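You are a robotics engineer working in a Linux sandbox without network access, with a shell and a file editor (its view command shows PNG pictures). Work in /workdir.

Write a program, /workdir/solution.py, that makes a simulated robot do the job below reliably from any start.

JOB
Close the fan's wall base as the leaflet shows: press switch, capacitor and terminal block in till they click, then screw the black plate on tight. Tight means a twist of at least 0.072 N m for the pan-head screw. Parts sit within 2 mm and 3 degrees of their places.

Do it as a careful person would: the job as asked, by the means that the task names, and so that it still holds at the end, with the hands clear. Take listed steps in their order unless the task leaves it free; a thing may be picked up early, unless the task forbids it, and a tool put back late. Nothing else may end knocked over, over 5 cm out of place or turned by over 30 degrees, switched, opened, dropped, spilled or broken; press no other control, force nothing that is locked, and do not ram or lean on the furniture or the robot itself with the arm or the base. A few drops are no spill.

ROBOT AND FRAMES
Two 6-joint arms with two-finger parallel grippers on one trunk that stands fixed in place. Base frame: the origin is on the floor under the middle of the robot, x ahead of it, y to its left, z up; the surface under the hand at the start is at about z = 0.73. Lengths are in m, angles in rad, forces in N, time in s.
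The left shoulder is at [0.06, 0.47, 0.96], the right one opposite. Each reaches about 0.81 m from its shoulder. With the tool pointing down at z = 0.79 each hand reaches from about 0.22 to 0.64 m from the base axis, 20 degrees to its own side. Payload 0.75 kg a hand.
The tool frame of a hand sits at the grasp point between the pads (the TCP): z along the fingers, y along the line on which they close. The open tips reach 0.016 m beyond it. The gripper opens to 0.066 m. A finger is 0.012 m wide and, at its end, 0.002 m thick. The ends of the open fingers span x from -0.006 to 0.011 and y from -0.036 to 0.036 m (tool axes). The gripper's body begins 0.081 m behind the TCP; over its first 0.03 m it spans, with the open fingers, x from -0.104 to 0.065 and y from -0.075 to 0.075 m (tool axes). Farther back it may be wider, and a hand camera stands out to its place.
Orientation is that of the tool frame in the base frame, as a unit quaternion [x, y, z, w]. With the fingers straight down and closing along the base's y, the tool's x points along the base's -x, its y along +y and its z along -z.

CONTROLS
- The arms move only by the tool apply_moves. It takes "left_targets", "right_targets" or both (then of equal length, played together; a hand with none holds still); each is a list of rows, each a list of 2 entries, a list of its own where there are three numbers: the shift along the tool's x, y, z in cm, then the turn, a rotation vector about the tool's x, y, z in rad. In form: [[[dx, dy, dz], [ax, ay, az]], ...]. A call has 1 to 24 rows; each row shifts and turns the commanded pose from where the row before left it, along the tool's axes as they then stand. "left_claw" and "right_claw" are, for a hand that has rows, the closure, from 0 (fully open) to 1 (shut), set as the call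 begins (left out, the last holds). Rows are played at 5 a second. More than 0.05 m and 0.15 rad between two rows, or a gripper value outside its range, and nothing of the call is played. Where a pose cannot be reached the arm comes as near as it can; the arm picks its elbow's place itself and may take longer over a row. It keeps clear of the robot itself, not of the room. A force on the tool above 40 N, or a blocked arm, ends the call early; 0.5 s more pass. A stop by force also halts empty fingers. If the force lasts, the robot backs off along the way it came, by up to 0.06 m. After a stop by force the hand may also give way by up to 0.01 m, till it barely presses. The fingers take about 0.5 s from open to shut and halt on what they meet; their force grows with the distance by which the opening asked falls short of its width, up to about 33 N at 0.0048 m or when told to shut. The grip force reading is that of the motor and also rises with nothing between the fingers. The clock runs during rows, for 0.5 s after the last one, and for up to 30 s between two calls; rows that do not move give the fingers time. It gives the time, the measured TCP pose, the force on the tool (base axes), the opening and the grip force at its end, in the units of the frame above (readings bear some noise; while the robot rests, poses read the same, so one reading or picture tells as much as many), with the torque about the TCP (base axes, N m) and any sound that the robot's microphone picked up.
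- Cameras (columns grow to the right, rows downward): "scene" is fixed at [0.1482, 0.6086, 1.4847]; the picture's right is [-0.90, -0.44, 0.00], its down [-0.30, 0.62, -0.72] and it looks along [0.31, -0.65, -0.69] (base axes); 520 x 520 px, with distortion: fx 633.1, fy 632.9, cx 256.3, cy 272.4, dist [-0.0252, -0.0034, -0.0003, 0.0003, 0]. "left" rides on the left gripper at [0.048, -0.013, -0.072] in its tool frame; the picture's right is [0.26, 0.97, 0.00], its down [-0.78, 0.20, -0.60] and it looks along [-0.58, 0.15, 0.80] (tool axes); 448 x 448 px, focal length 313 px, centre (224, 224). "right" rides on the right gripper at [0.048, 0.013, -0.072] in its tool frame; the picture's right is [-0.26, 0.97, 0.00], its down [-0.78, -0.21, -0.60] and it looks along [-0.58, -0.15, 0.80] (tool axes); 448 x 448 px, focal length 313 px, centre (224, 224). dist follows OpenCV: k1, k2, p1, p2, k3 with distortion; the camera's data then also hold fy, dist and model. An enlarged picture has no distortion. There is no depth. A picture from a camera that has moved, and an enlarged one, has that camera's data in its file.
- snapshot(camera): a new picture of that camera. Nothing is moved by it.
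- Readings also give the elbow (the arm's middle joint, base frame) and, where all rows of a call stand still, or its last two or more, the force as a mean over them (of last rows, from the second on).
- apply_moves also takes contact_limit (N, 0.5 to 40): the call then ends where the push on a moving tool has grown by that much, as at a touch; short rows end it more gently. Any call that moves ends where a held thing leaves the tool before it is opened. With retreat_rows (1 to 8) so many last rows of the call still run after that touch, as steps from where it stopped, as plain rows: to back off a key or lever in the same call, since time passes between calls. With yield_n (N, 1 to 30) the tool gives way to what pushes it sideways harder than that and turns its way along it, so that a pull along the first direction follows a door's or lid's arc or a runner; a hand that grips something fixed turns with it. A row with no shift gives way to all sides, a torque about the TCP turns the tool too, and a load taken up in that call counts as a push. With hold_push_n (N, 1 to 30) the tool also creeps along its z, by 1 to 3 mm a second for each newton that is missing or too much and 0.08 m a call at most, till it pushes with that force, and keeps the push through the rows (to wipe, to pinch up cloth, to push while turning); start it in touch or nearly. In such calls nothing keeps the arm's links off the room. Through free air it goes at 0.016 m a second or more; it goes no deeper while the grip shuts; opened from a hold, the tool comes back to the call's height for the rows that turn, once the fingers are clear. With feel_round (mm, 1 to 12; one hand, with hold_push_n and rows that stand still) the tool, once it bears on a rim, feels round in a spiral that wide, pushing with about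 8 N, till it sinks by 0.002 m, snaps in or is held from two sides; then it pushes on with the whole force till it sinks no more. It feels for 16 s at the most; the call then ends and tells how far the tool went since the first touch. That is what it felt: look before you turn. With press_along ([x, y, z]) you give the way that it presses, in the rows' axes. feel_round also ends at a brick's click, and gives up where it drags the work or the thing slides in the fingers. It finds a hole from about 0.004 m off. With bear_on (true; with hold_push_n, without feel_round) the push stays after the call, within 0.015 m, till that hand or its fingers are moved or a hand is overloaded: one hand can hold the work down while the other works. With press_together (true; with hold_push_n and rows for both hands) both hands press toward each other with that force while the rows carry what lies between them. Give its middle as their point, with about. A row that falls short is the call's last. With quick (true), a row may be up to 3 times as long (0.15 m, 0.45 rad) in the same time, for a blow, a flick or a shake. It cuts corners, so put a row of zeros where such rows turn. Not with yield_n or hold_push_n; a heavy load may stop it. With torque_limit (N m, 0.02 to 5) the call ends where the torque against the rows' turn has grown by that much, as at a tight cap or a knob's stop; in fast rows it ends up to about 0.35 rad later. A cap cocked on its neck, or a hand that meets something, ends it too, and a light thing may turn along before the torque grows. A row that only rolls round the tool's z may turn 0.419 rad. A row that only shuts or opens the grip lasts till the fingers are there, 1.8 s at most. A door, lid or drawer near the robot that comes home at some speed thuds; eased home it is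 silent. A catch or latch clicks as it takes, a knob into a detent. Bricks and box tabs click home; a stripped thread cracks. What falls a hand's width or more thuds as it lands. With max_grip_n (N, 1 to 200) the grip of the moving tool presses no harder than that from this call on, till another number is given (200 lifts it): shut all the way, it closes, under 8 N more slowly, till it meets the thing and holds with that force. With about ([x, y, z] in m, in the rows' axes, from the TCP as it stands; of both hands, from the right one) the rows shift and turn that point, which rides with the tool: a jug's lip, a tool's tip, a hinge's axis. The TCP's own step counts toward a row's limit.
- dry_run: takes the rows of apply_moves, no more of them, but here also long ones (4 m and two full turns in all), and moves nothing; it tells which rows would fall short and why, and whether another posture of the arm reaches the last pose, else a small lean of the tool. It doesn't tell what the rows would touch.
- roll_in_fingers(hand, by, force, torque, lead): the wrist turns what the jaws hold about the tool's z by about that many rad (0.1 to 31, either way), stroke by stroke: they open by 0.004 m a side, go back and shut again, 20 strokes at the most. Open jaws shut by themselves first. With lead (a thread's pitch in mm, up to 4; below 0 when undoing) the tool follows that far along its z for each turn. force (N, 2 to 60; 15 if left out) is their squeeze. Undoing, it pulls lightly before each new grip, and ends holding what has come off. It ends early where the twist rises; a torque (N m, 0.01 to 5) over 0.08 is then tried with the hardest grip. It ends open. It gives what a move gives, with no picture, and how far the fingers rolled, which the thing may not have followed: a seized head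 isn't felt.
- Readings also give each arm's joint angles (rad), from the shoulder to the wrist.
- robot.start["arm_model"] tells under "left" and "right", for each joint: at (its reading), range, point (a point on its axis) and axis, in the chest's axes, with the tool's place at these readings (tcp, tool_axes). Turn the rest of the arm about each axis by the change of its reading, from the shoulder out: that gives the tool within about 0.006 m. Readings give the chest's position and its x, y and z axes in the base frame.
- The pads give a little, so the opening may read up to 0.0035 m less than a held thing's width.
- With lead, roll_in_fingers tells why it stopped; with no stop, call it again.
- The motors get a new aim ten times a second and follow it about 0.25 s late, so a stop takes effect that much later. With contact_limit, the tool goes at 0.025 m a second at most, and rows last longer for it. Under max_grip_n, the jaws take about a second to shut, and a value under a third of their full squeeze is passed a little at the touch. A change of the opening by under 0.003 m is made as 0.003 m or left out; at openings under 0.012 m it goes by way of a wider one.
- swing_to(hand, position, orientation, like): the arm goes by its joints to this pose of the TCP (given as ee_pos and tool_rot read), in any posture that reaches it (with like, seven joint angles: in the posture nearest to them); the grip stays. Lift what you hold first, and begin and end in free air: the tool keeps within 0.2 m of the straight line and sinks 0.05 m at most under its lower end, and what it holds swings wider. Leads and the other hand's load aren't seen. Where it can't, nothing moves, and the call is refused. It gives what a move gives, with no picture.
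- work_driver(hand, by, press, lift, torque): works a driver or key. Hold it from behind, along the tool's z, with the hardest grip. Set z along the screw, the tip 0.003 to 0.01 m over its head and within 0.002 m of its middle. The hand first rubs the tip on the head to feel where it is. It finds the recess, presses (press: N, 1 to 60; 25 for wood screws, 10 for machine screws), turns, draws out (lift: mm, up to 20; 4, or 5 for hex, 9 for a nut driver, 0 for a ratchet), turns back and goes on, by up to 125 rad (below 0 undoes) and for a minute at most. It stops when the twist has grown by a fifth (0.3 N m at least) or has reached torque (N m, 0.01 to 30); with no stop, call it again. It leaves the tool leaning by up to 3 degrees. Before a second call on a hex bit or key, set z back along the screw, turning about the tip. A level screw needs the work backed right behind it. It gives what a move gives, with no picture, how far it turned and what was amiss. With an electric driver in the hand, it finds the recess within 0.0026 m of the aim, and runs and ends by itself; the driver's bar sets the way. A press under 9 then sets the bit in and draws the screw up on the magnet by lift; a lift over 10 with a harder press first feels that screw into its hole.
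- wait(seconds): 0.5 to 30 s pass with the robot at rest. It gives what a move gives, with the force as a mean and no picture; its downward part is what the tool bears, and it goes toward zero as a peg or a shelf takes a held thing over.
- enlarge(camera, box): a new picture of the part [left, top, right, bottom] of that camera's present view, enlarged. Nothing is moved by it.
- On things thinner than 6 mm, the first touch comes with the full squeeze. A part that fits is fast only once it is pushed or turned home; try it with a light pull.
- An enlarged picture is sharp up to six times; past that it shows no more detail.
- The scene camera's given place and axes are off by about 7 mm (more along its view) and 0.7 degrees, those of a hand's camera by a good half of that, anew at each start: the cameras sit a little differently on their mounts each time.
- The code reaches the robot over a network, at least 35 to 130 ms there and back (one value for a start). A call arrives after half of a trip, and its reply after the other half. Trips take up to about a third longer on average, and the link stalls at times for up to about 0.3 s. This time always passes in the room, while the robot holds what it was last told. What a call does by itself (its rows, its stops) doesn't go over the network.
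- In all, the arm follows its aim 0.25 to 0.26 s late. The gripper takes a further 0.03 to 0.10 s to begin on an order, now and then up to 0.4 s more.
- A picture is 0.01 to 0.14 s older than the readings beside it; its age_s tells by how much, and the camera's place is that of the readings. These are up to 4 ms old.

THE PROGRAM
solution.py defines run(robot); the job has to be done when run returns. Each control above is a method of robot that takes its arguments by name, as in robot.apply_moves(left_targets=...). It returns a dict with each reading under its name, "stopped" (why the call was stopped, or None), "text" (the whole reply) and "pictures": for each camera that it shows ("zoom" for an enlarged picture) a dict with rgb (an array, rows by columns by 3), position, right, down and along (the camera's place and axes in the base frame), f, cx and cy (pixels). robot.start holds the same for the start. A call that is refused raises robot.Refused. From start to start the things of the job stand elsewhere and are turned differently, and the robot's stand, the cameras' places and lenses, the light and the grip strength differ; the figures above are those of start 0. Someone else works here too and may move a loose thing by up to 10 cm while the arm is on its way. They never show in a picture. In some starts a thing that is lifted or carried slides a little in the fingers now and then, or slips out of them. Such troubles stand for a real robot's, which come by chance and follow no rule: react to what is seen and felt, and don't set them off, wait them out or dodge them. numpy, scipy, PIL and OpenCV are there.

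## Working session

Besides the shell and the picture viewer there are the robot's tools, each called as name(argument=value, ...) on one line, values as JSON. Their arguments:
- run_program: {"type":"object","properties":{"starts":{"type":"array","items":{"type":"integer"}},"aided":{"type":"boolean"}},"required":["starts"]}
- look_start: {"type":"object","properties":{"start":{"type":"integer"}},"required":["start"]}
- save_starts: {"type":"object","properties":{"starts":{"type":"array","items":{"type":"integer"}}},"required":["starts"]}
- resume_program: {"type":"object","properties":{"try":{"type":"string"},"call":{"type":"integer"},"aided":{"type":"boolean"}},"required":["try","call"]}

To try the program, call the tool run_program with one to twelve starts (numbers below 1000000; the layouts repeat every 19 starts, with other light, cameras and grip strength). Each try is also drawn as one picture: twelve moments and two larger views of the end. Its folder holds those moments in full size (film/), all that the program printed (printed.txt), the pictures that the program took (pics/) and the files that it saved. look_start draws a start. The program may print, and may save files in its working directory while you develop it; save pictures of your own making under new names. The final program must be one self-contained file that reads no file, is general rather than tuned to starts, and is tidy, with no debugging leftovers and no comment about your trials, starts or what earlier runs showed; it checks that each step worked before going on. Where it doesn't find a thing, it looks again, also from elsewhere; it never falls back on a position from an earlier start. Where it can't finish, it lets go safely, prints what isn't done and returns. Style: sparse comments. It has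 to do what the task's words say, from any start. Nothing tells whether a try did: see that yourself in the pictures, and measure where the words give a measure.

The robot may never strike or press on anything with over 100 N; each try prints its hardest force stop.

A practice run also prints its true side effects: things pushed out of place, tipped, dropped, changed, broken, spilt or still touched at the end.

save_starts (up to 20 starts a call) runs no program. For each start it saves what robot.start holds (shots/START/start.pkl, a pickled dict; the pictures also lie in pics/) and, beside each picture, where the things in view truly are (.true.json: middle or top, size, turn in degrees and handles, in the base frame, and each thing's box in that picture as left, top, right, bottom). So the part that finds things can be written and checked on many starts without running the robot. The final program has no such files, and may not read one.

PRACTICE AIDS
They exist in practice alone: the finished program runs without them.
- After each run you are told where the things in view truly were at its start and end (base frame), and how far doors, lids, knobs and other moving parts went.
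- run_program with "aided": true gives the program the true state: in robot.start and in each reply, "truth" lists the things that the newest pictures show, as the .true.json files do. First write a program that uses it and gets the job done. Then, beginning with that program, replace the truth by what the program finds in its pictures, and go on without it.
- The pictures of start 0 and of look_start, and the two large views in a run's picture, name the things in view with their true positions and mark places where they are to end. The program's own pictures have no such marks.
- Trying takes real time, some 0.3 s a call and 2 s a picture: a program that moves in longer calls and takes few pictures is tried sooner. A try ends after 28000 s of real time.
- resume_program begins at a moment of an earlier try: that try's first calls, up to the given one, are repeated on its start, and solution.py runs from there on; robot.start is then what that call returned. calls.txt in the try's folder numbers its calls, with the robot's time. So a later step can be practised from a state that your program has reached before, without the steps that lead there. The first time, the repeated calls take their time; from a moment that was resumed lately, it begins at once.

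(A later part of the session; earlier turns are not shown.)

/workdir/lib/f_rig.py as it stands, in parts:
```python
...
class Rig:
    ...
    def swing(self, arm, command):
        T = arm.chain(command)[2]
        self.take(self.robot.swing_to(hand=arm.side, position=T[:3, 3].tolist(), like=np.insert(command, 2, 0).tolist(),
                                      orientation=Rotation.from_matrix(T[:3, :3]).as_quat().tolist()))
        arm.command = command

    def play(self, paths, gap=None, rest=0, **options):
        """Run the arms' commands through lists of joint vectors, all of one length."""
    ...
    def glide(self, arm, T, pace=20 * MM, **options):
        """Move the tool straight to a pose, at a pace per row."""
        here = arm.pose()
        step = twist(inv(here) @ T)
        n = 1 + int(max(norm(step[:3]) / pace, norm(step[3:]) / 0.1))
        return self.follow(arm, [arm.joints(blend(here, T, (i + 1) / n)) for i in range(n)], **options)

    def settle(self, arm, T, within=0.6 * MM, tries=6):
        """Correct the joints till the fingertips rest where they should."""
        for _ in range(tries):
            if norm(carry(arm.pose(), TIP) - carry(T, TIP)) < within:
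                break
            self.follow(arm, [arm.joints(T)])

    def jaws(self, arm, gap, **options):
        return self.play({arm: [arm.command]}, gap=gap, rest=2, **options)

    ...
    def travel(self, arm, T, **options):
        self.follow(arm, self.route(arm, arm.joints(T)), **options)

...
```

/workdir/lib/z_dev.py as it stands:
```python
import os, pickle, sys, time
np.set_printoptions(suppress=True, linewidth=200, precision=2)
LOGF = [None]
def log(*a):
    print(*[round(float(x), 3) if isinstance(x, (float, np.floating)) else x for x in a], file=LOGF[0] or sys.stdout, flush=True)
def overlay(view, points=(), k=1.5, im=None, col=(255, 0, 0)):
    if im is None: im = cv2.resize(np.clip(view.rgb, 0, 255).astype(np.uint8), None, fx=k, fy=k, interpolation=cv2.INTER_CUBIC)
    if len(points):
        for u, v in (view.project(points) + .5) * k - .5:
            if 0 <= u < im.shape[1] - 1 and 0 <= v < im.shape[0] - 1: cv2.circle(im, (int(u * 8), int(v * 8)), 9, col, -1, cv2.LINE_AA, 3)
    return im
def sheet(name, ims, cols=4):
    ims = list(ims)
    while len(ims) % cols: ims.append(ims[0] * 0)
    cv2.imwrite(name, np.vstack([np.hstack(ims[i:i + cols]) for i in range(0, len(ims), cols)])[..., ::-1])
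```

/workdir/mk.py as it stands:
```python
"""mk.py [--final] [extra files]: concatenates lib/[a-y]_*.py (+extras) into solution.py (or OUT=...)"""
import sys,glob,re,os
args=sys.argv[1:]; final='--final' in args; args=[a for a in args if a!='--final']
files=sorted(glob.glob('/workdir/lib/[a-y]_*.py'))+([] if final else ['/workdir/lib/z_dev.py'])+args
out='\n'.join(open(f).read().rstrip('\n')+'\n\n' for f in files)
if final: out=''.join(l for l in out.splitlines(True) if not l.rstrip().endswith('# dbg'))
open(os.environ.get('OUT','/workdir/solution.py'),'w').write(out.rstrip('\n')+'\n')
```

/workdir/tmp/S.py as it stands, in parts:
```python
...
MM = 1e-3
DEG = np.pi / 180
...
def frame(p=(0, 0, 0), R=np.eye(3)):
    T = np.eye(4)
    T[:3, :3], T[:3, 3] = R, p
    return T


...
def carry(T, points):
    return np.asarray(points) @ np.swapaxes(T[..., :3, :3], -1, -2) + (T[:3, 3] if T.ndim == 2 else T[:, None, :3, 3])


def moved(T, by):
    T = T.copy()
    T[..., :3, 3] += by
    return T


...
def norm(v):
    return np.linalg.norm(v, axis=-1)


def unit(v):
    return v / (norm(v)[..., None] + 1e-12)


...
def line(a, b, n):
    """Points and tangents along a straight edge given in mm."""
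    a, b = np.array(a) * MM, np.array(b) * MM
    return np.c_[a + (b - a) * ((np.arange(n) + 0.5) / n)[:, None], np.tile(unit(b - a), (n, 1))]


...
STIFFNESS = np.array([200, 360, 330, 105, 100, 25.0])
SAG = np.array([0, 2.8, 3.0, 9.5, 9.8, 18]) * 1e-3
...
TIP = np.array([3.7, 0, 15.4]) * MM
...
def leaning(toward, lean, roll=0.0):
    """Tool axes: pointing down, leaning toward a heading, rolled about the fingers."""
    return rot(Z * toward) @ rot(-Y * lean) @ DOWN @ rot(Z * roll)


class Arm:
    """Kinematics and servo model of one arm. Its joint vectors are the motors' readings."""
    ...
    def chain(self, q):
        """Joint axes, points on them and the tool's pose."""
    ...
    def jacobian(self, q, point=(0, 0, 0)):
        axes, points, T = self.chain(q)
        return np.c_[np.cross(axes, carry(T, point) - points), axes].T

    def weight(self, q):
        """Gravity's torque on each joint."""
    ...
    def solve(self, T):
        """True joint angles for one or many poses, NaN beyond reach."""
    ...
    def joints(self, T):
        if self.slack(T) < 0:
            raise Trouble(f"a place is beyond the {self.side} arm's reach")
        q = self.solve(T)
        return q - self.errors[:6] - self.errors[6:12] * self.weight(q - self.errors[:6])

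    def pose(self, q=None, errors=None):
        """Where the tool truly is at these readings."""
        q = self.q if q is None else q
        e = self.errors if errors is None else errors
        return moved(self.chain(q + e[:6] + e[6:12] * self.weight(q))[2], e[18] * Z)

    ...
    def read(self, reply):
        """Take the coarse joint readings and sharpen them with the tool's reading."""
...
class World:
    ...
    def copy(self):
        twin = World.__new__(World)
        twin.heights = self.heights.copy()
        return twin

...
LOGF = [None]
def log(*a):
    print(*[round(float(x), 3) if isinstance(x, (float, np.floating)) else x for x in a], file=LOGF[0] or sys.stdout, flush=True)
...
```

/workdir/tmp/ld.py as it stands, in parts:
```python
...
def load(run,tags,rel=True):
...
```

View /workdir/tmp/out.png

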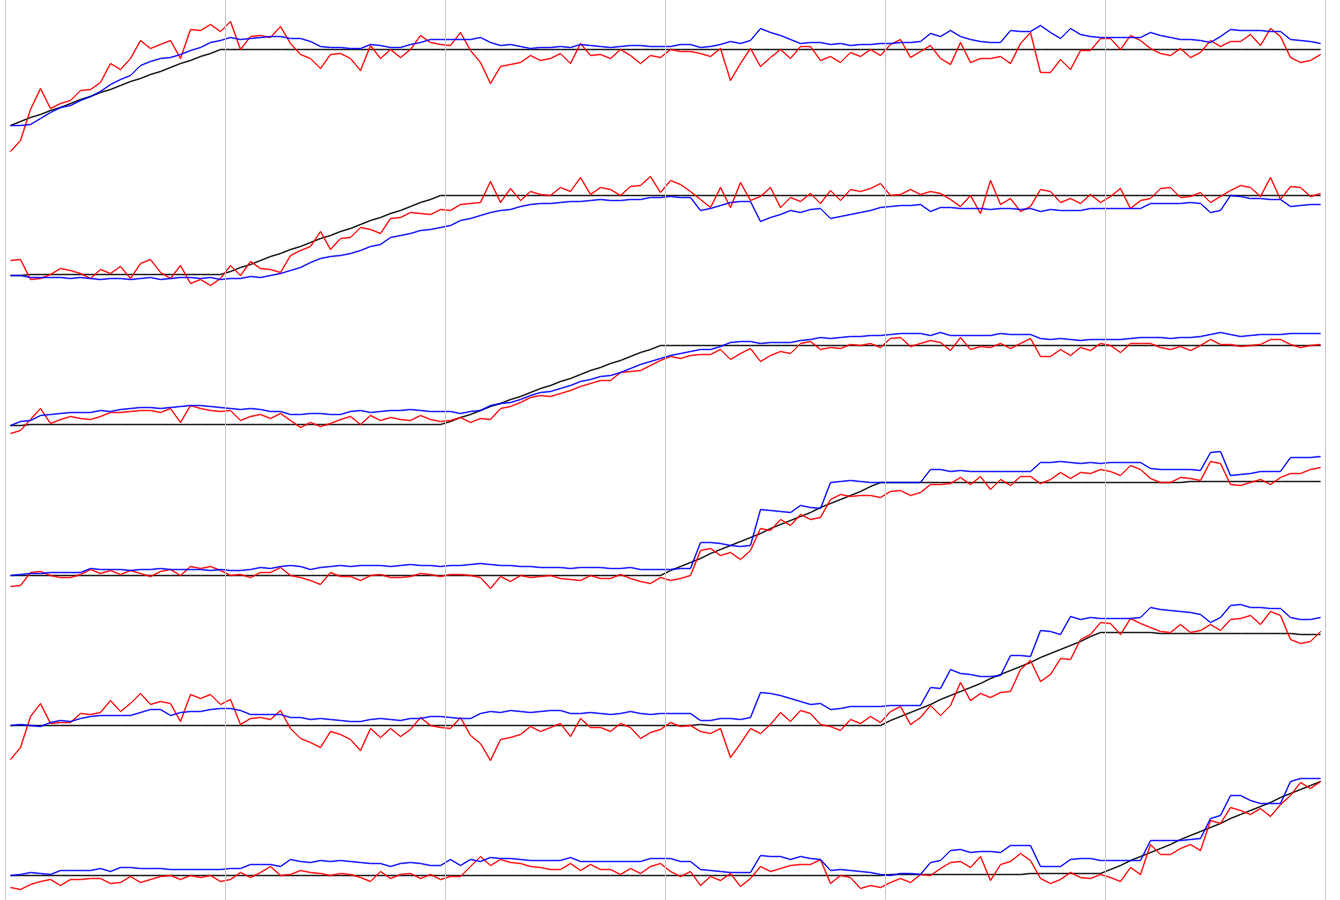

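```bash
cd /workdir; cat > tmp/t18.py <<'E'
from meas import *
a=Arm('left',pickle.load(open('shots/12/start.pkl','rb')))
A=[(a.chain(s[2])[2],s[3],s[4]) for s in pickle.load(open('runs/012_start12/ramp.pkl','rb'))]
B=[s[1:4] for s in pickle.load(open('runs/013_start12/ramp.pkl','rb'))][60:]
sets=[A[:57],A[57:],B]; res=[]
D=[]
for S_ in sets:
    ask=np.array([s[0][:3,:3] for s in S_]); real=np.array([a.chain(s[1]-a.jacobian(s[1]).T@s[2]/STIFFNESS-SAG*a.weight(s[1]))[2][:3,:3] for s in S_]); D.append((ask,real))
def score(f):
    o=[]
    for ask,real in D:
        d=Rotation.from_matrix(real@f(ask).transpose(0,2,1)).as_rotvec(); o.append(np.sqrt(d.var(0).sum())*1000)
    return np.array(o)
print(score(lambda R:R))
G=Rotation.create_group('O').as_matrix()
for gi,g in enumerate(G):
  for st in (.01,.005,.5*DEG,DEG,1/128,1/256,.004,.002*np.pi,np.pi/256,np.pi/128):
    r=lambda x:np.round(x/st)*st
    res.append((score(lambda R:Rotation.from_quat(r(Rotation.from_matrix(R@g).as_quat())).as_matrix()@g.T),'quat',gi,st))
    res.append((score(lambda R:Rotation.from_rotvec(r(Rotation.from_matrix(R@g).as_rotvec())).as_matrix()@g.T),'rv',gi,st))
    for seq in ('xyz','zyx','xzy','yxz','yzx','zxy','zyz'):
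        res.append((score(lambda R:Rotation.from_euler(seq,r(Rotation.from_matrix(R@g).as_euler(seq))).as_matrix()@g.T),seq,gi,st))
    def six(R):
        M=r(R@g); x=unit(M[:,:,0]); z=unit(np.cross(x,M[:,:,1])); return np.stack([x,np.cross(z,x),z],-1)@g.T
    res.append((score(six),'six',gi,st))
    def svd(R):
        U,_,V=np.linalg.svd(r(R)); return U@V
    if gi==0: res.append((score(svd),'svd',gi,st))
res.sort(key=lambda r:r[0].sum())
for r in res[:10]: print(r)
for k in range(3): print(min(res,key=lambda r:r[0][k]))
E
python -W ignore tmp/t18.py
```

```text
[6.92 5.39 5.81]
(array([6.82, 5.66, 5.77]), 'xyz', 21, 0.004)
(array([6.75, 5.56, 5.97]), 'xyz', 16, 0.004)
(array([6.78, 5.68, 5.82]), 'yxz', 4, 0.004)
(array([6.88, 5.53, 5.89]), 'rv', 7, 0.00390625)
(array([7.03, 5.54, 5.74]), 'xzy', 8, 0.00390625)
(array([6.74, 5.42, 6.15]), 'xyz', 5, 0.004)
(array([7.02, 5.38, 5.92]), 'xyz', 13, 0.004)
(array([6.96, 5.39, 5.97]), 'xyz', 8, 0.004)
(array([6.99, 5.53, 5.81]), 'rv', 7, 0.004)
(array([6.86, 5.33, 6.16]), 'yxz', 19, 0.004)
(array([6.72, 5.49, 6.25]), 'zyx', 19, 0.00390625)
(array([7.2 , 5.22, 6.23]), 'xyz', 19, 0.00390625)
(array([7.03, 5.54, 5.74]), 'xzy', 8, 0.00390625)
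```

```bash
cd /workdir; cat >> tmp/t18.py <<'E'
E
python - <<'E'
s=open('/workdir/tmp/t18.py').read(); s=s[:s.index("def score")]
s+='''
G=Rotation.create_group('O').as_matrix(); sts=np.exp(np.arange(np.log(.003),np.log(.025),.02)); res=[]
def test(name,f):
    P=0
    for ask,real in D:
        x=f(ask); d=f(real)-x; d=d-d.mean(0); d/=d.std(0)
        P=P+abs((d[None]*np.exp(2j*np.pi*x[None]/sts[:,None,None])).mean(1))**2*2/3
    for k in range(P.shape[1]): res.append((round(P[:,k].max(),2),name,k,round(sts[P[:,k].argmax()],4)))
test('mat',lambda R:R.reshape(-1,9)); test('quat',lambda R:Rotation.from_matrix(R).as_quat())
test('joints',lambda R:Rotation.from_matrix(R).as_euler('ZYZ'))
for gi,g in enumerate(G):
    test(f'rv{gi}',lambda R:Rotation.from_matrix(R@g).as_rotvec()); test(f'lrv{gi}',lambda R:Rotation.from_matrix(g@R).as_rotvec())
    for seq in ('xyz','zyx','xzy'): test(f'{seq}{gi}',lambda R:Rotation.from_matrix(R@g).as_euler(seq))
res.sort(reverse=True); print(*res[:25],sep='\\n')
'''
open('/workdir/tmp/t18.py','w').write(s)
E
python -W ignore tmp/t18.py | sed 's/np.float64//g' | tr '\n' ' '
```

```text
((0.38), 'rv18', 0, (0.025)) ((0.38), 'rv16', 0, (0.025)) ((0.38), 'lrv18', 0, (0.025)) ((0.38), 'lrv16', 2, (0.025)) ((0.37), 'rv13', 2, (0.0143)) ((0.37), 'lrv13', 0, (0.0143)) ((0.34), 'rv0', 1, (0.0226)) ((0.34), 'lrv0', 1, (0.0226)) ((0.33), 'rv3', 2, (0.025)) ((0.33), 'rv23', 2, (0.025)) ((0.33), 'lrv3', 2, (0.025)) ((0.33), 'lrv23', 2, (0.025)) ((0.31), 'quat', 2, (0.0074)) ((0.3), 'xzy8', 0, (0.025)) ((0.3), 'xzy6', 0, (0.025)) ((0.3), 'xzy5', 0, (0.025)) ((0.3), 'xzy21', 0, (0.025)) ((0.3), 'xzy20', 0, (0.025)) ((0.3), 'xzy16', 0, (0.025)) ((0.3), 'xzy13', 0, (0.025)) ((0.3), 'xzy11', 0, (0.025)) ((0.3), 'rv1', 0, (0.0146)) ((0.3), 'mat', 8, (0.0213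)) ((0.3), 'lrv1', 0, (0.0146)) ((0.29), 'rv12', 2, (0.025)) 
```

```bash
cd /workdir
python - <<'E'
s=open('lib/f_rig.py').read()
a=s.index("    def settle(self"); b=s.index("    def jaws(self")
s=s[:a]+'''    def shift(self, arm, by, rows=1, **options):
        """Shift the command without turning it, which the arm follows most finely."""
        T = arm.chain(arm.command)[2]
        return self.play({arm: [arm.solve(moved(T, by * (i + 1) / rows + arm.errors[18] * Z)) for i in range(rows)]}, **options)

'''+s[b:]
open('lib/f_rig.py','w').write(s)
E
cat > tmp/x2.py <<'E'
def run(robot):
    LOGF[0]=open('out.txt','w'); rig=Rig(robot); S=[]; rng=np.random.default_rng(1)
    for a in rig.arms: rig.swing(a,a.joints(frame((0.34, -0.4 * a.sign, 0.99), leaning(0.25 * a.sign, 0))))
    a=rig.left
    for i in range(10):
        T=frame(np.array((.38,.06,.84))+rng.uniform(-.03,.03,3),leaning(rng.uniform(-1.4,-.3),(0,.65)[i%2])); rig.travel(a,moved(T,Z*.04))
        rig.glide(a,moved(T,Z*.008),pace=.008); goal=carry(T,TIP); o=[]; gain=(1,1,1.5,1.5,2)[i//2]
        for k in range(22):
            want=goal+Z*min(8,max(0,19-k)*.8)*MM; e=want-carry(a.pose(),TIP); o.append(e*1000)
            d=e*[gain,gain,1]; rig.shift(a,d*min(1,2*MM/norm(d)))
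            S.append((i,k,a.command.copy(),a.q.copy(),want))
        o=np.array(o); log(i,gain,' '.join('%.1f'%x for x in norm(o[:,:2])),'| z',' '.join('%.1f'%x for x in o[::3,2]))
    pickle.dump(S,open('ramp.pkl','wb'))
E
python mk.py tmp/x2.py
```

```text
(no output)
```

run_program(starts=[12], aided=true)

```text
start 12: the program crashed; ended at 27 s after 27 calls; force stops 0; side effects: none; picture: runs/014_start12/film.png
truly, at the start (base frame, m): black hanger plate middle [0.563, -0.353, 0.748], turned -90.0 degrees; rotary switch block middle [0.599, 0.154, 0.761], turned 50.0 degrees; plug-in capacitor middle [0.651, 0.237, 0.746], turned 73.0 degrees; terminal block middle [0.553, 0.341, 0.747], turned 9.0 degrees; pan-head screw middle [0.478, 0.106, 0.742], turned -168.0 degrees; pan-head screw middle [0.661, 0.09, 0.738], turned 21.0 degrees; pan-head screw middle [0.63, 0.307, 0.742], turned -28.0 degrees; pan-head screw middle [0.53, 0.123, 0.742], turned -171.0 degrees; green screwdriver middle [0.501, 0.247, 0.754], turned -90.0 degrees; open base housing middle [0.563, -0.054, 0.769], turned -90.0 degrees; cradle board middle [0.563, -0.058, 0.749], turned -90.0 degrees
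truly, at the end (base frame, m): black hanger plate middle [0.563, -0.353, 0.748], turned -90.0 degrees; rotary switch block middle [0.599, 0.154, 0.761], turned 50.0 degrees; plug-in capacitor middle [0.651, 0.237, 0.746], turned 73.0 degrees; terminal block middle [0.553, 0.341, 0.747], turned 9.0 degrees; pan-head screw middle [0.478, 0.106, 0.742], turned -168.0 degrees; pan-head screw middle [0.661, 0.09, 0.738], turned 21.0 degrees; pan-head screw middle [0.63, 0.307, 0.742], turned -28.0 degrees; pan-head screw middle [0.53, 0.123, 0.742], turned -171.0 degrees; open base housing middle [0.563, -0.054, 0.769], turned -90.0 degrees; cradle board middle [0.563, -0.058, 0.749], turned -90.0 degrees; green screwdriver middle [0.501, 0.247, 0.754], turned -90.0 degrees
Traceback (most recent call last):
  File "solution.py", line 887, in run
    rig.glide(a,moved(T,Z*.008),pace=.008); goal=carry(T,TIP); o=[]; gain=(1,1,1.5,1.5,2)[i//2]
    ~~~~~~~~~^^^^^^^^^^^^^^^^^^^^^^^^^^^^^
  File "solution.py", line 717, in glide
    return self.follow(arm, [arm.joints(blend(here, T, (i + 1) / n)) for i in range(n)], **options)
                             ~~~~~~~~~~^^^^^^^^^^^^^^^^^^^^^^^^^^^^^
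  File "solution.py", line 203, in joints
    raise Trouble(f"a place is beyond the {self.side} arm's reach")
<run_path>.Trouble: a place is beyond the left arm's reach
```

```bash
cd /workdir; cat runs/014_start12/out.txt
```

```text
0 1 1.1 0.2 1.3 1.7 3.1 1.3 0.8 0.8 0.9 1.0 1.0 0.7 0.7 0.6 0.4 0.8 0.8 0.9 0.8 1.0 1.3 0.9 | z -0.6 2.2 0.2 0.5 -0.7 -2.1 -2.0 1.2
```

```bash
cd /workdir; sed -i 's/np.array((.38,.06,.84))/np.array((.36,.1,.82))/; s/for k in range(22)/for k in range(16)/; s/min(8,max(0,19-k)\*.8)/min(8,max(0,14-k)*.8)/; s/gain=(1,1,1.5,1.5,2)\[i\/\/2\]/gain=(.3,.3,.6,.6,1)[i\/\/2]/; s/d=e\*\[gain,gain,1\]/d=e*gain-Z*.8*MM*(4<=k<14)/' tmp/x2.py; python mk.py tmp/x2.py
```

```text
(no output)
```

run_program(starts=[12], aided=true)

```text
start 12: the program crashed; ended at 20 s after 20 calls; force stops 0; side effects: none; picture: runs/015_start12/film.png
truly, at the start (base frame, m): black hanger plate middle [0.563, -0.353, 0.748], turned -90.0 degrees; rotary switch block middle [0.599, 0.154, 0.761], turned 50.0 degrees; plug-in capacitor middle [0.651, 0.237, 0.746], turned 73.0 degrees; terminal block middle [0.553, 0.341, 0.747], turned 9.0 degrees; pan-head screw middle [0.478, 0.106, 0.742], turned -168.0 degrees; pan-head screw middle [0.661, 0.09, 0.738], turned 21.0 degrees; pan-head screw middle [0.63, 0.307, 0.742], turned -28.0 degrees; pan-head screw middle [0.53, 0.123, 0.742], turned -171.0 degrees; green screwdriver middle [0.501, 0.247, 0.754], turned -90.0 degrees; open base housing middle [0.563, -0.054, 0.769], turned -90.0 degrees; cradle board middle [0.563, -0.058, 0.749], turned -90.0 degrees
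truly, at the end (base frame, m): black hanger plate middle [0.563, -0.353, 0.748], turned -90.0 degrees; rotary switch block middle [0.599, 0.154, 0.761], turned 50.0 degrees; plug-in capacitor middle [0.651, 0.237, 0.746], turned 73.0 degrees; terminal block middle [0.553, 0.341, 0.747], turned 9.0 degrees; pan-head screw middle [0.478, 0.106, 0.742], turned -168.0 degrees; pan-head screw middle [0.661, 0.09, 0.738], turned 21.0 degrees; pan-head screw middle [0.63, 0.307, 0.742], turned -28.0 degrees; pan-head screw middle [0.53, 0.123, 0.742], turned -171.0 degrees; green screwdriver middle [0.501, 0.247, 0.754], turned -90.0 degrees; open base housing middle [0.563, -0.054, 0.769], turned -90.0 degrees; cradle board middle [0.563, -0.058, 0.749], turned -90.0 degrees
Traceback (most recent call last):
  File "solution.py", line 886, in run
    T=frame(np.array((.36,.1,.82))+rng.uniform(-.03,.03,3),leaning(rng.uniform(-1.4,-.3),(0,.65)[i%2])); rig.travel(a,moved(T,Z*.04))
                                                                                                         ~~~~~~~~~~^^^^^^^^^^^^^^^^^^
  File "solution.py", line 832, in travel
    self.follow(arm, self.route(arm, arm.joints(T)), **options)
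                                     ~~~~~~~~~~^^^
  File "solution.py", line 203, in joints
    raise Trouble(f"a place is beyond the {self.side} arm's reach")
<run_path>.Trouble: a place is beyond the left arm's reach
```

```bash
cd /workdir; cat runs/015_start12/out.txt; cat > tmp/t19.py <<'E'
from meas import *
S_=pickle.load(open(sys.argv[1],'rb')); a=Arm('left',pickle.load(open('shots/12/start.pkl','rb')))
im=np.full((900,len(S_)*10+20,3),255,np.uint8); n=max(s[0] for s in S_)+1; x0=10
for i in range(n):
    R_=[s for s in S_ if s[0]==i]; c=np.array([s[2]+SAG*a.weight(s[3]) for s in R_]); q=np.array([s[3] for s in R_])
    for k in range(6):
        for D,col in ((c[:,k]-q[0,k],(0,0,0)),(q[:,k]-q[0,k],(255,0,0))):
            cv2.polylines(im,[np.c_[np.arange(len(D))*10+x0,k*150+75-D*2500].astype(np.int32)],False,col,1,cv2.LINE_AA)
    x0+=len(R_)*10; cv2.line(im,(x0-5,0),(x0-5,900),(200,200,200))
cv2.imwrite('tmp/out.png',im)
E
python tmp/t19.py runs/015_start12/ramp.pkl
```

```text
0 0.3 1.0 1.1 1.2 1.2 1.4 1.5 3.5 3.2 1.8 2.1 2.1 1.9 1.4 1.3 1.3 1.3 | z 0.6 1.1 2.1 0.7 0.6 0.2Traceback (most recent call last):
  File "/workdir/tmp/t19.py", line 2, in <module>
    S_=pickle.load(open(sys.argv[1],'rb')); a=Arm('left',pickle.load(open('shots/12/start.pkl','rb')))
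                   ~~~~^^^^^^^^^^^^^^^^^^
FileNotFoundError: [Errno 2] No such file or directory: 'runs/015_start12/ramp.pkl'
```

View /workdir/tmp/out.png

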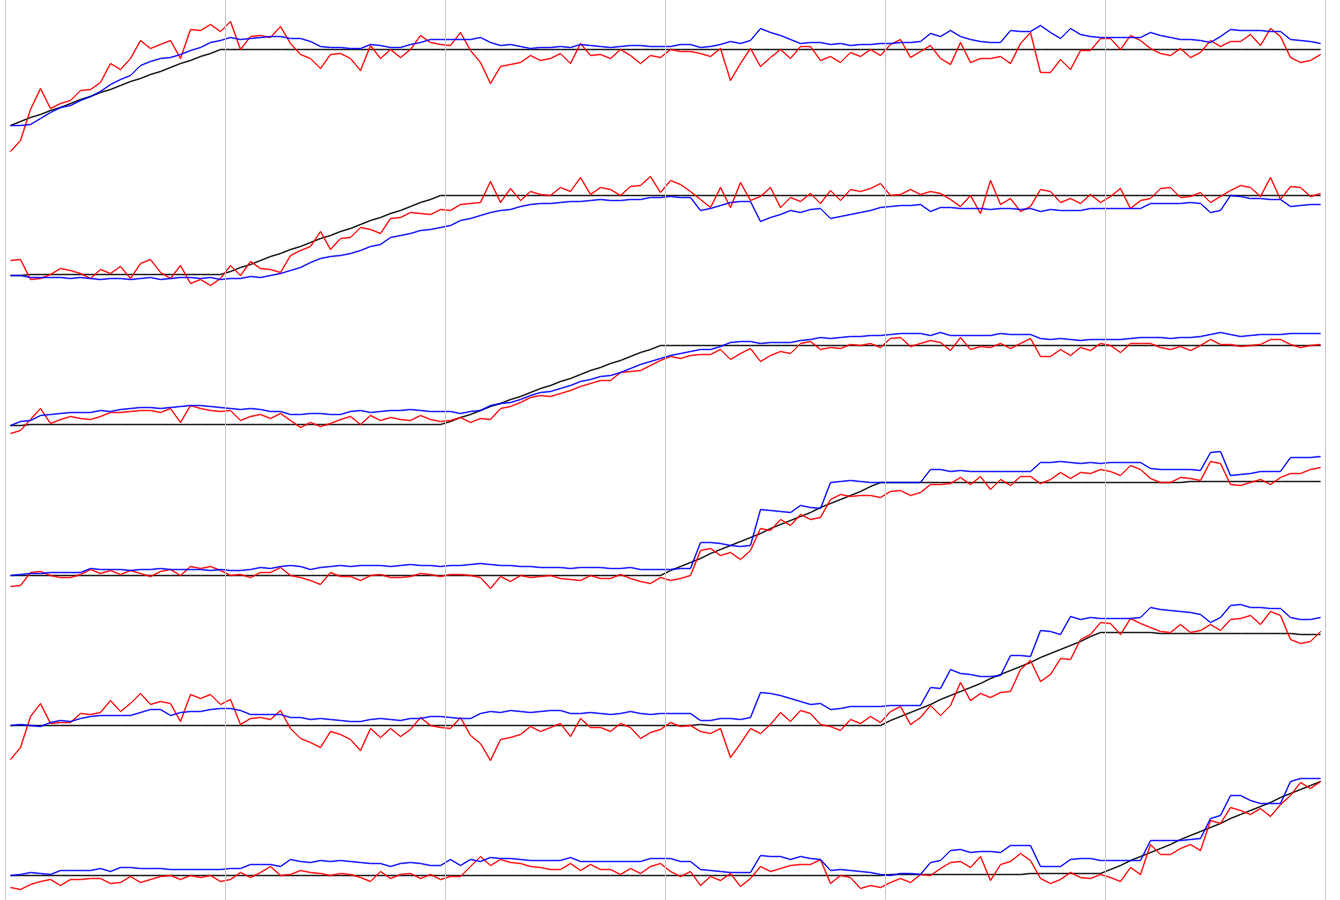

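```bash
cd /workdir; ls; ls lib tmp runs; wc -l lib/*.py
```

```text
build.py
lib
mk.py
mont.py
pics
runs
shots
solution.py
src
start0
tmp
lib:
a_geom.py
b_arm.py
c_vision.py
d_things.py
e_world.py
f_rig.py
z_dev.py

runs:
002_start0
003_start0
004_start0
005_start0
006_start1
006_start7
007_start1
008_start12
009_start1
009_start12
009_start2
010_start12
011_start0
011_start12
011_start2
012_start12
013_start12
014_start12
015_start12

tmp:
S.py
a.png
a5.py
a5b.py
b.png
ba.pkl
ba.py
cal.py
ds.py
e1.py
e2.py
e3.py
e4.py
e5.py
e6.py
f1.py
f2.py
f3.py
f4.py
free.pkl
hv.pkl
ld.py
lst.py
m_left_0.png
m_left_1.png
m_left_2.png
m_left_3.png
m_right_0.png
m_right_1.png
m_right_2.png
m_right_3.png
m_scene_0.png
m_scene_1.png
m_scene_2.png
m_scene_3.png
meas.py
mont.py
out.png
pv.pkl
recal.py
t1.py
t10.py
t11.py
t12.py
t13.py
t14.py
t15.py
t16.py
t17.py
t18.py
t19.py
t2.py
t3.py
t4.py
t5.py
t6.py
t7.py
t8.py
t9.py
v1.py
v2.py
v3.py
x1.py
x2.py
  117 lib/a_geom.py
  126 lib/b_arm.py
  219 lib/c_vision.py
   52 lib/d_things.py
   78 lib/e_world.py
  261 lib/f_rig.py
   15 lib/z_dev.py
  868 total
```

```bash
cd /workdir; cat lib/a_geom.py lib/b_arm.py
```

```text
"""Closes the fan's wall base: three parts pressed in, the plate laid on and screwed tight."""
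import itertools

import cv2
import numpy as np
from scipy.linalg import block_diag
from scipy.spatial.transform import Rotation

MM = 1e-3
DEG = np.pi / 180
X, Y, Z = np.eye(3)
TABLE = 0.73


class Trouble(Exception):
    """A step that did not work."""


# Geometry

def rot(v):
    return cv2.Rodrigues(np.asarray(v, float))[0]


def frame(p=(0, 0, 0), R=np.eye(3)):
    T = np.eye(4)
    T[:3, :3], T[:3, 3] = R, p
    return T


def flat_frame(x, y, yaw=0.0, z=TABLE):
    return frame((x, y, z), rot(Z * yaw))


def from_twist(x):
    return frame(x[:3], rot(x[3:]))


def twist(T):
    return np.r_[T[:3, 3], Rotation.from_matrix(T[:3, :3]).as_rotvec()]


def inv(T):
    return np.linalg.inv(T)


def carry(T, points):
    return np.asarray(points) @ np.swapaxes(T[..., :3, :3], -1, -2) + (T[:3, 3] if T.ndim == 2 else T[:, None, :3, 3])


def moved(T, by):
    T = T.copy()
    T[..., :3, 3] += by
    return T


def blend(A, B, share):
    return A @ from_twist(twist(inv(A) @ B) * share)


def yaw_of(T):
    return np.arctan2(T[1, 0], T[0, 0])


def norm(v):
    return np.linalg.norm(v, axis=-1)


def unit(v):
    return v / (norm(v)[..., None] + 1e-12)


def angle(a, b):
    return np.arccos(np.clip((unit(a) * unit(b)).sum(-1), -1, 1))


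def wrap(a):
    return (a + np.pi) % (2 * np.pi) - np.pi


def heading(a):
    return np.array([np.cos(a), np.sin(a), 0.0])


def box(xs, ys, zs):
    """Corners of a box given in mm."""
    return np.array(list(itertools.product(xs, ys, zs))) * MM


def drum(radius, zs, x=0, y=0, n=24):
    """Corners of an upright cylinder given in mm."""
    a = np.arange(n) * 2 * np.pi / n
    return np.vstack([np.c_[x + radius * np.cos(a), y + radius * np.sin(a), np.full(n, z)] for z in zs]) * MM


def line(a, b, n):
    """Points and tangents along a straight edge given in mm."""
    a, b = np.array(a) * MM, np.array(b) * MM
    return np.c_[a + (b - a) * ((np.arange(n) + 0.5) / n)[:, None], np.tile(unit(b - a), (n, 1))]


def arc(centre, radius, n, start=0.0, end=2 * np.pi):
    a = start + (end - start) * (np.arange(n) + 0.5) / n
    return np.c_[(centre + radius * np.c_[np.cos(a), np.sin(a), 0 * a]) * MM, -np.sin(a), np.cos(a), 0 * a]


def outline(corners, n):
    return np.vstack([line(a, b, n) for a, b in zip(corners, np.roll(corners, -1, 0))])


def oblong(x, y, z, half_x, half_y, n):
    return outline([(x + a * half_x, y + b * half_y, z) for a, b in ((1, -1), (1, 1), (-1, 1), (-1, -1))], n)


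def reverse(edges):
    return edges * [1, 1, 1, -1, -1, -1]

# The arms

LOW = np.array([-3.054, -1.815, 0.42, -3.054, 0.25, -3.054])
HIGH = np.array([3.054, 1.2217, 3.1067, 3.054, 2.199, 3.054])
STIFFNESS = np.array([200, 360, 330, 105, 100, 25.0])
SAG = np.array([0, 2.8, 3.0, 9.5, 9.8, 18]) * 1e-3
STICTION = np.array([4.5, 8, 10.5, 3, 3.5, 4]) * 1e-3
UPPER_ARM, FOREARM, HAND = np.array([0.05955, 0, 0.3]), 0.3, 0.1997
MOUNTS = {"left": (0.0483, -0.0128, -0.0729, -0.5440, -0.4187, 1.2639),
          "right": (0.0483, 0.0128, -0.0726, -0.4487, -0.5825, 1.7595)}
WIDEST = 0.066
LIMB_POINTS = 9
TIP = np.array([3.7, 0, 15.4]) * MM
DOWN = np.diag([-1.0, 1, -1])


def leaning(toward, lean, roll=0.0):
    """Tool axes: pointing down, leaning toward a heading, rolled about the fingers."""
    return rot(Z * toward) @ rot(-Y * lean) @ DOWN @ rot(Z * roll)


class Arm:
    """Kinematics and servo model of one arm. Its joint vectors are the motors' readings."""

    def __init__(self, side, start):
        self.side = side
        self.sign = -1.0 if side == "left" else 1.0
        self.shoulder = np.array(start["chest position"]) + (0.06, -0.47 * self.sign, 0)
        self.mount = from_twist(np.array(MOUNTS[side]))
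        self.errors = np.r_[np.zeros(13), 0.2 * self.sign, 0, -3.3 * self.sign, -0.8, 0, 0] * 1e-3
        self.white = np.ones(3, np.float32)
        self.trim = np.zeros((3, 6))
        self.held = None
        self.read(start)
        self.command = self.q.copy()

    def chain(self, q):
        """Joint axes, points on them and the tool's pose."""
        R, p = np.eye(3), self.shoulder
        axes, points = [], []
        links = (0 * Z, UPPER_ARM, FOREARM * Z, 0 * Z, 0 * Z, HAND * Z)
        for a, axis, link in zip(q, (self.sign * Z, Y, Y, self.sign * Z, Y, self.sign * Z), links):
            axes.append(R @ axis)
            points.append(p)
            R = R @ rot(axis * a)
            p = p + R @ link
        return np.array(axes), np.array(points), frame(p, R)

    def jacobian(self, q, point=(0, 0, 0)):
        axes, points, T = self.chain(q)
        return np.c_[np.cross(axes, carry(T, point) - points), axes].T

    def weight(self, q):
        """Gravity's torque on each joint."""
        axes, p, T = self.chain(q)
        mass = np.array([0, 0.79, 0.32, 0.41, 0.115, 0.6])
        centres = np.array([p[0], p[1] + 0.68 * (p[2] - p[1]), p[2] + 0.35 * (p[3] - p[2]), p[2] + 0.84 * (p[3] - p[2]),
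                            p[3] + 0.047 * T[:3, 2], carry(T, (-0.022, 0, -0.09))])
        moment = np.cumsum((mass[:, None] * centres)[::-1], 0)[::-1] - np.cumsum(mass[::-1])[::-1, None] * p
        return -9.81 * (moment[:, 1] * axes[:, 0] - moment[:, 0] * axes[:, 1])

    def solve(self, T):
        """True joint angles for one or many poses, NaN beyond reach."""
        R = T[..., :3, :3]
        w = T[..., :3, 3] - HAND * R[..., 2] - self.shoulder - self.errors[18] * Z
        a, b, crank = norm(UPPER_ARM), FOREARM, np.arctan2(UPPER_ARM[0], UPPER_ARM[2])
        cosine = ((w ** 2).sum(-1) - a * a - b * b) / (2 * a * b)
        bend = np.arccos(np.where(abs(cosine) <= 1, cosine, np.nan))
        pan = np.arctan2(w[..., 1], w[..., 0])
        rise = np.arctan2(norm(w[..., :2]), w[..., 2]) - np.arctan2(b * np.sin(bend), a + b * np.cos(bend))
        pitch = rise + bend
        along = np.stack([np.cos(pan) * np.sin(pitch), np.sin(pan) * np.sin(pitch), np.cos(pitch)], -1)
        across = np.stack([-np.sin(pan), np.cos(pan), 0 * pan], -1)
        M = np.stack([np.cross(across, along), across, along], -2) @ R
        return np.stack([self.sign * pan, rise - crank, bend + crank, self.sign * np.arctan2(M[..., 1, 2], M[..., 0, 2]),
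                         np.arccos(np.clip(M[..., 2, 2], -1, 1)), self.sign * np.arctan2(M[..., 2, 1], -M[..., 2, 0])], -1)

    def slack(self, T):
        """How far the poses lie from the nearest joint limit; negative beyond reach."""
        q = self.solve(T) - self.errors[:6]
        return np.nan_to_num(np.minimum(q - LOW, HIGH - q).min(-1), nan=-1.0)

    def joints(self, T):
        if self.slack(T) < 0:
            raise Trouble(f"a place is beyond the {self.side} arm's reach")
        q = self.solve(T)
        return q - self.errors[:6] - self.errors[6:12] * self.weight(q - self.errors[:6])

    def pose(self, q=None, errors=None):
        """Where the tool truly is at these readings."""
        q = self.q if q is None else q
        e = self.errors if errors is None else errors
        return moved(self.chain(q + e[:6] + e[6:12] * self.weight(q))[2], e[18] * Z)

    def limbs(self, q):
        """Points along the middle of the forearm and the wrist."""
        _, p, T = self.chain(q + self.errors[:6])
        return np.vstack([np.linspace(p[2], p[3], LIMB_POINTS - 2), p[3] + np.outer([0.04, 0.08], T[:3, 2])])

    def lens(self, errors=None):
        return moved(from_twist((self.errors if errors is None else errors)[12:18]) @ moved(self.mount, -TIP), TIP)

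    def read(self, reply):
        """Take the coarse joint readings and sharpen them with the tool's reading."""
        q = np.delete(reply[self.side + "_joint angles"], 2)
        T = self.chain(q)[2]
        turn = (Rotation.from_quat(reply[self.side + "_tool_rot"]) * Rotation.from_matrix(T[:3, :3].T)).as_rotvec()
        weights = np.repeat([8, 0.5], 3)
        miss = np.r_[reply[self.side + "_ee_pos"] - T[:3, 3], turn] * weights
        J = self.jacobian(q) * weights[:, None]
        self.q = q + np.linalg.solve(J.T @ J + np.eye(6), J.T @ miss)
        self.gap = reply[self.side + "_finger_gap"]
        self.squeeze = reply[self.side + "_gripper_force"]

    def aim(self, q, way):
        """The command under which the joints come to rest at q, each arriving the given way."""
        g = self.weight(q)
        friction = STICTION + np.array([0, 0.9e-3, 0, 0, 0, 0]) * abs(g)
        return q - SAG * g + way * friction + self.trim[way.astype(int), np.arange(6)]

    def learn(self, q, way):
        """Trim the servo model by what the last free move fell short."""
        miss = np.clip(q - self.q, -0.006, 0.006)
        self.trim[way.astype(int), np.arange(6)] += 0.7 * miss * (way != 0)
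        self.trim = np.clip(self.trim, -0.012, 0.012)
```

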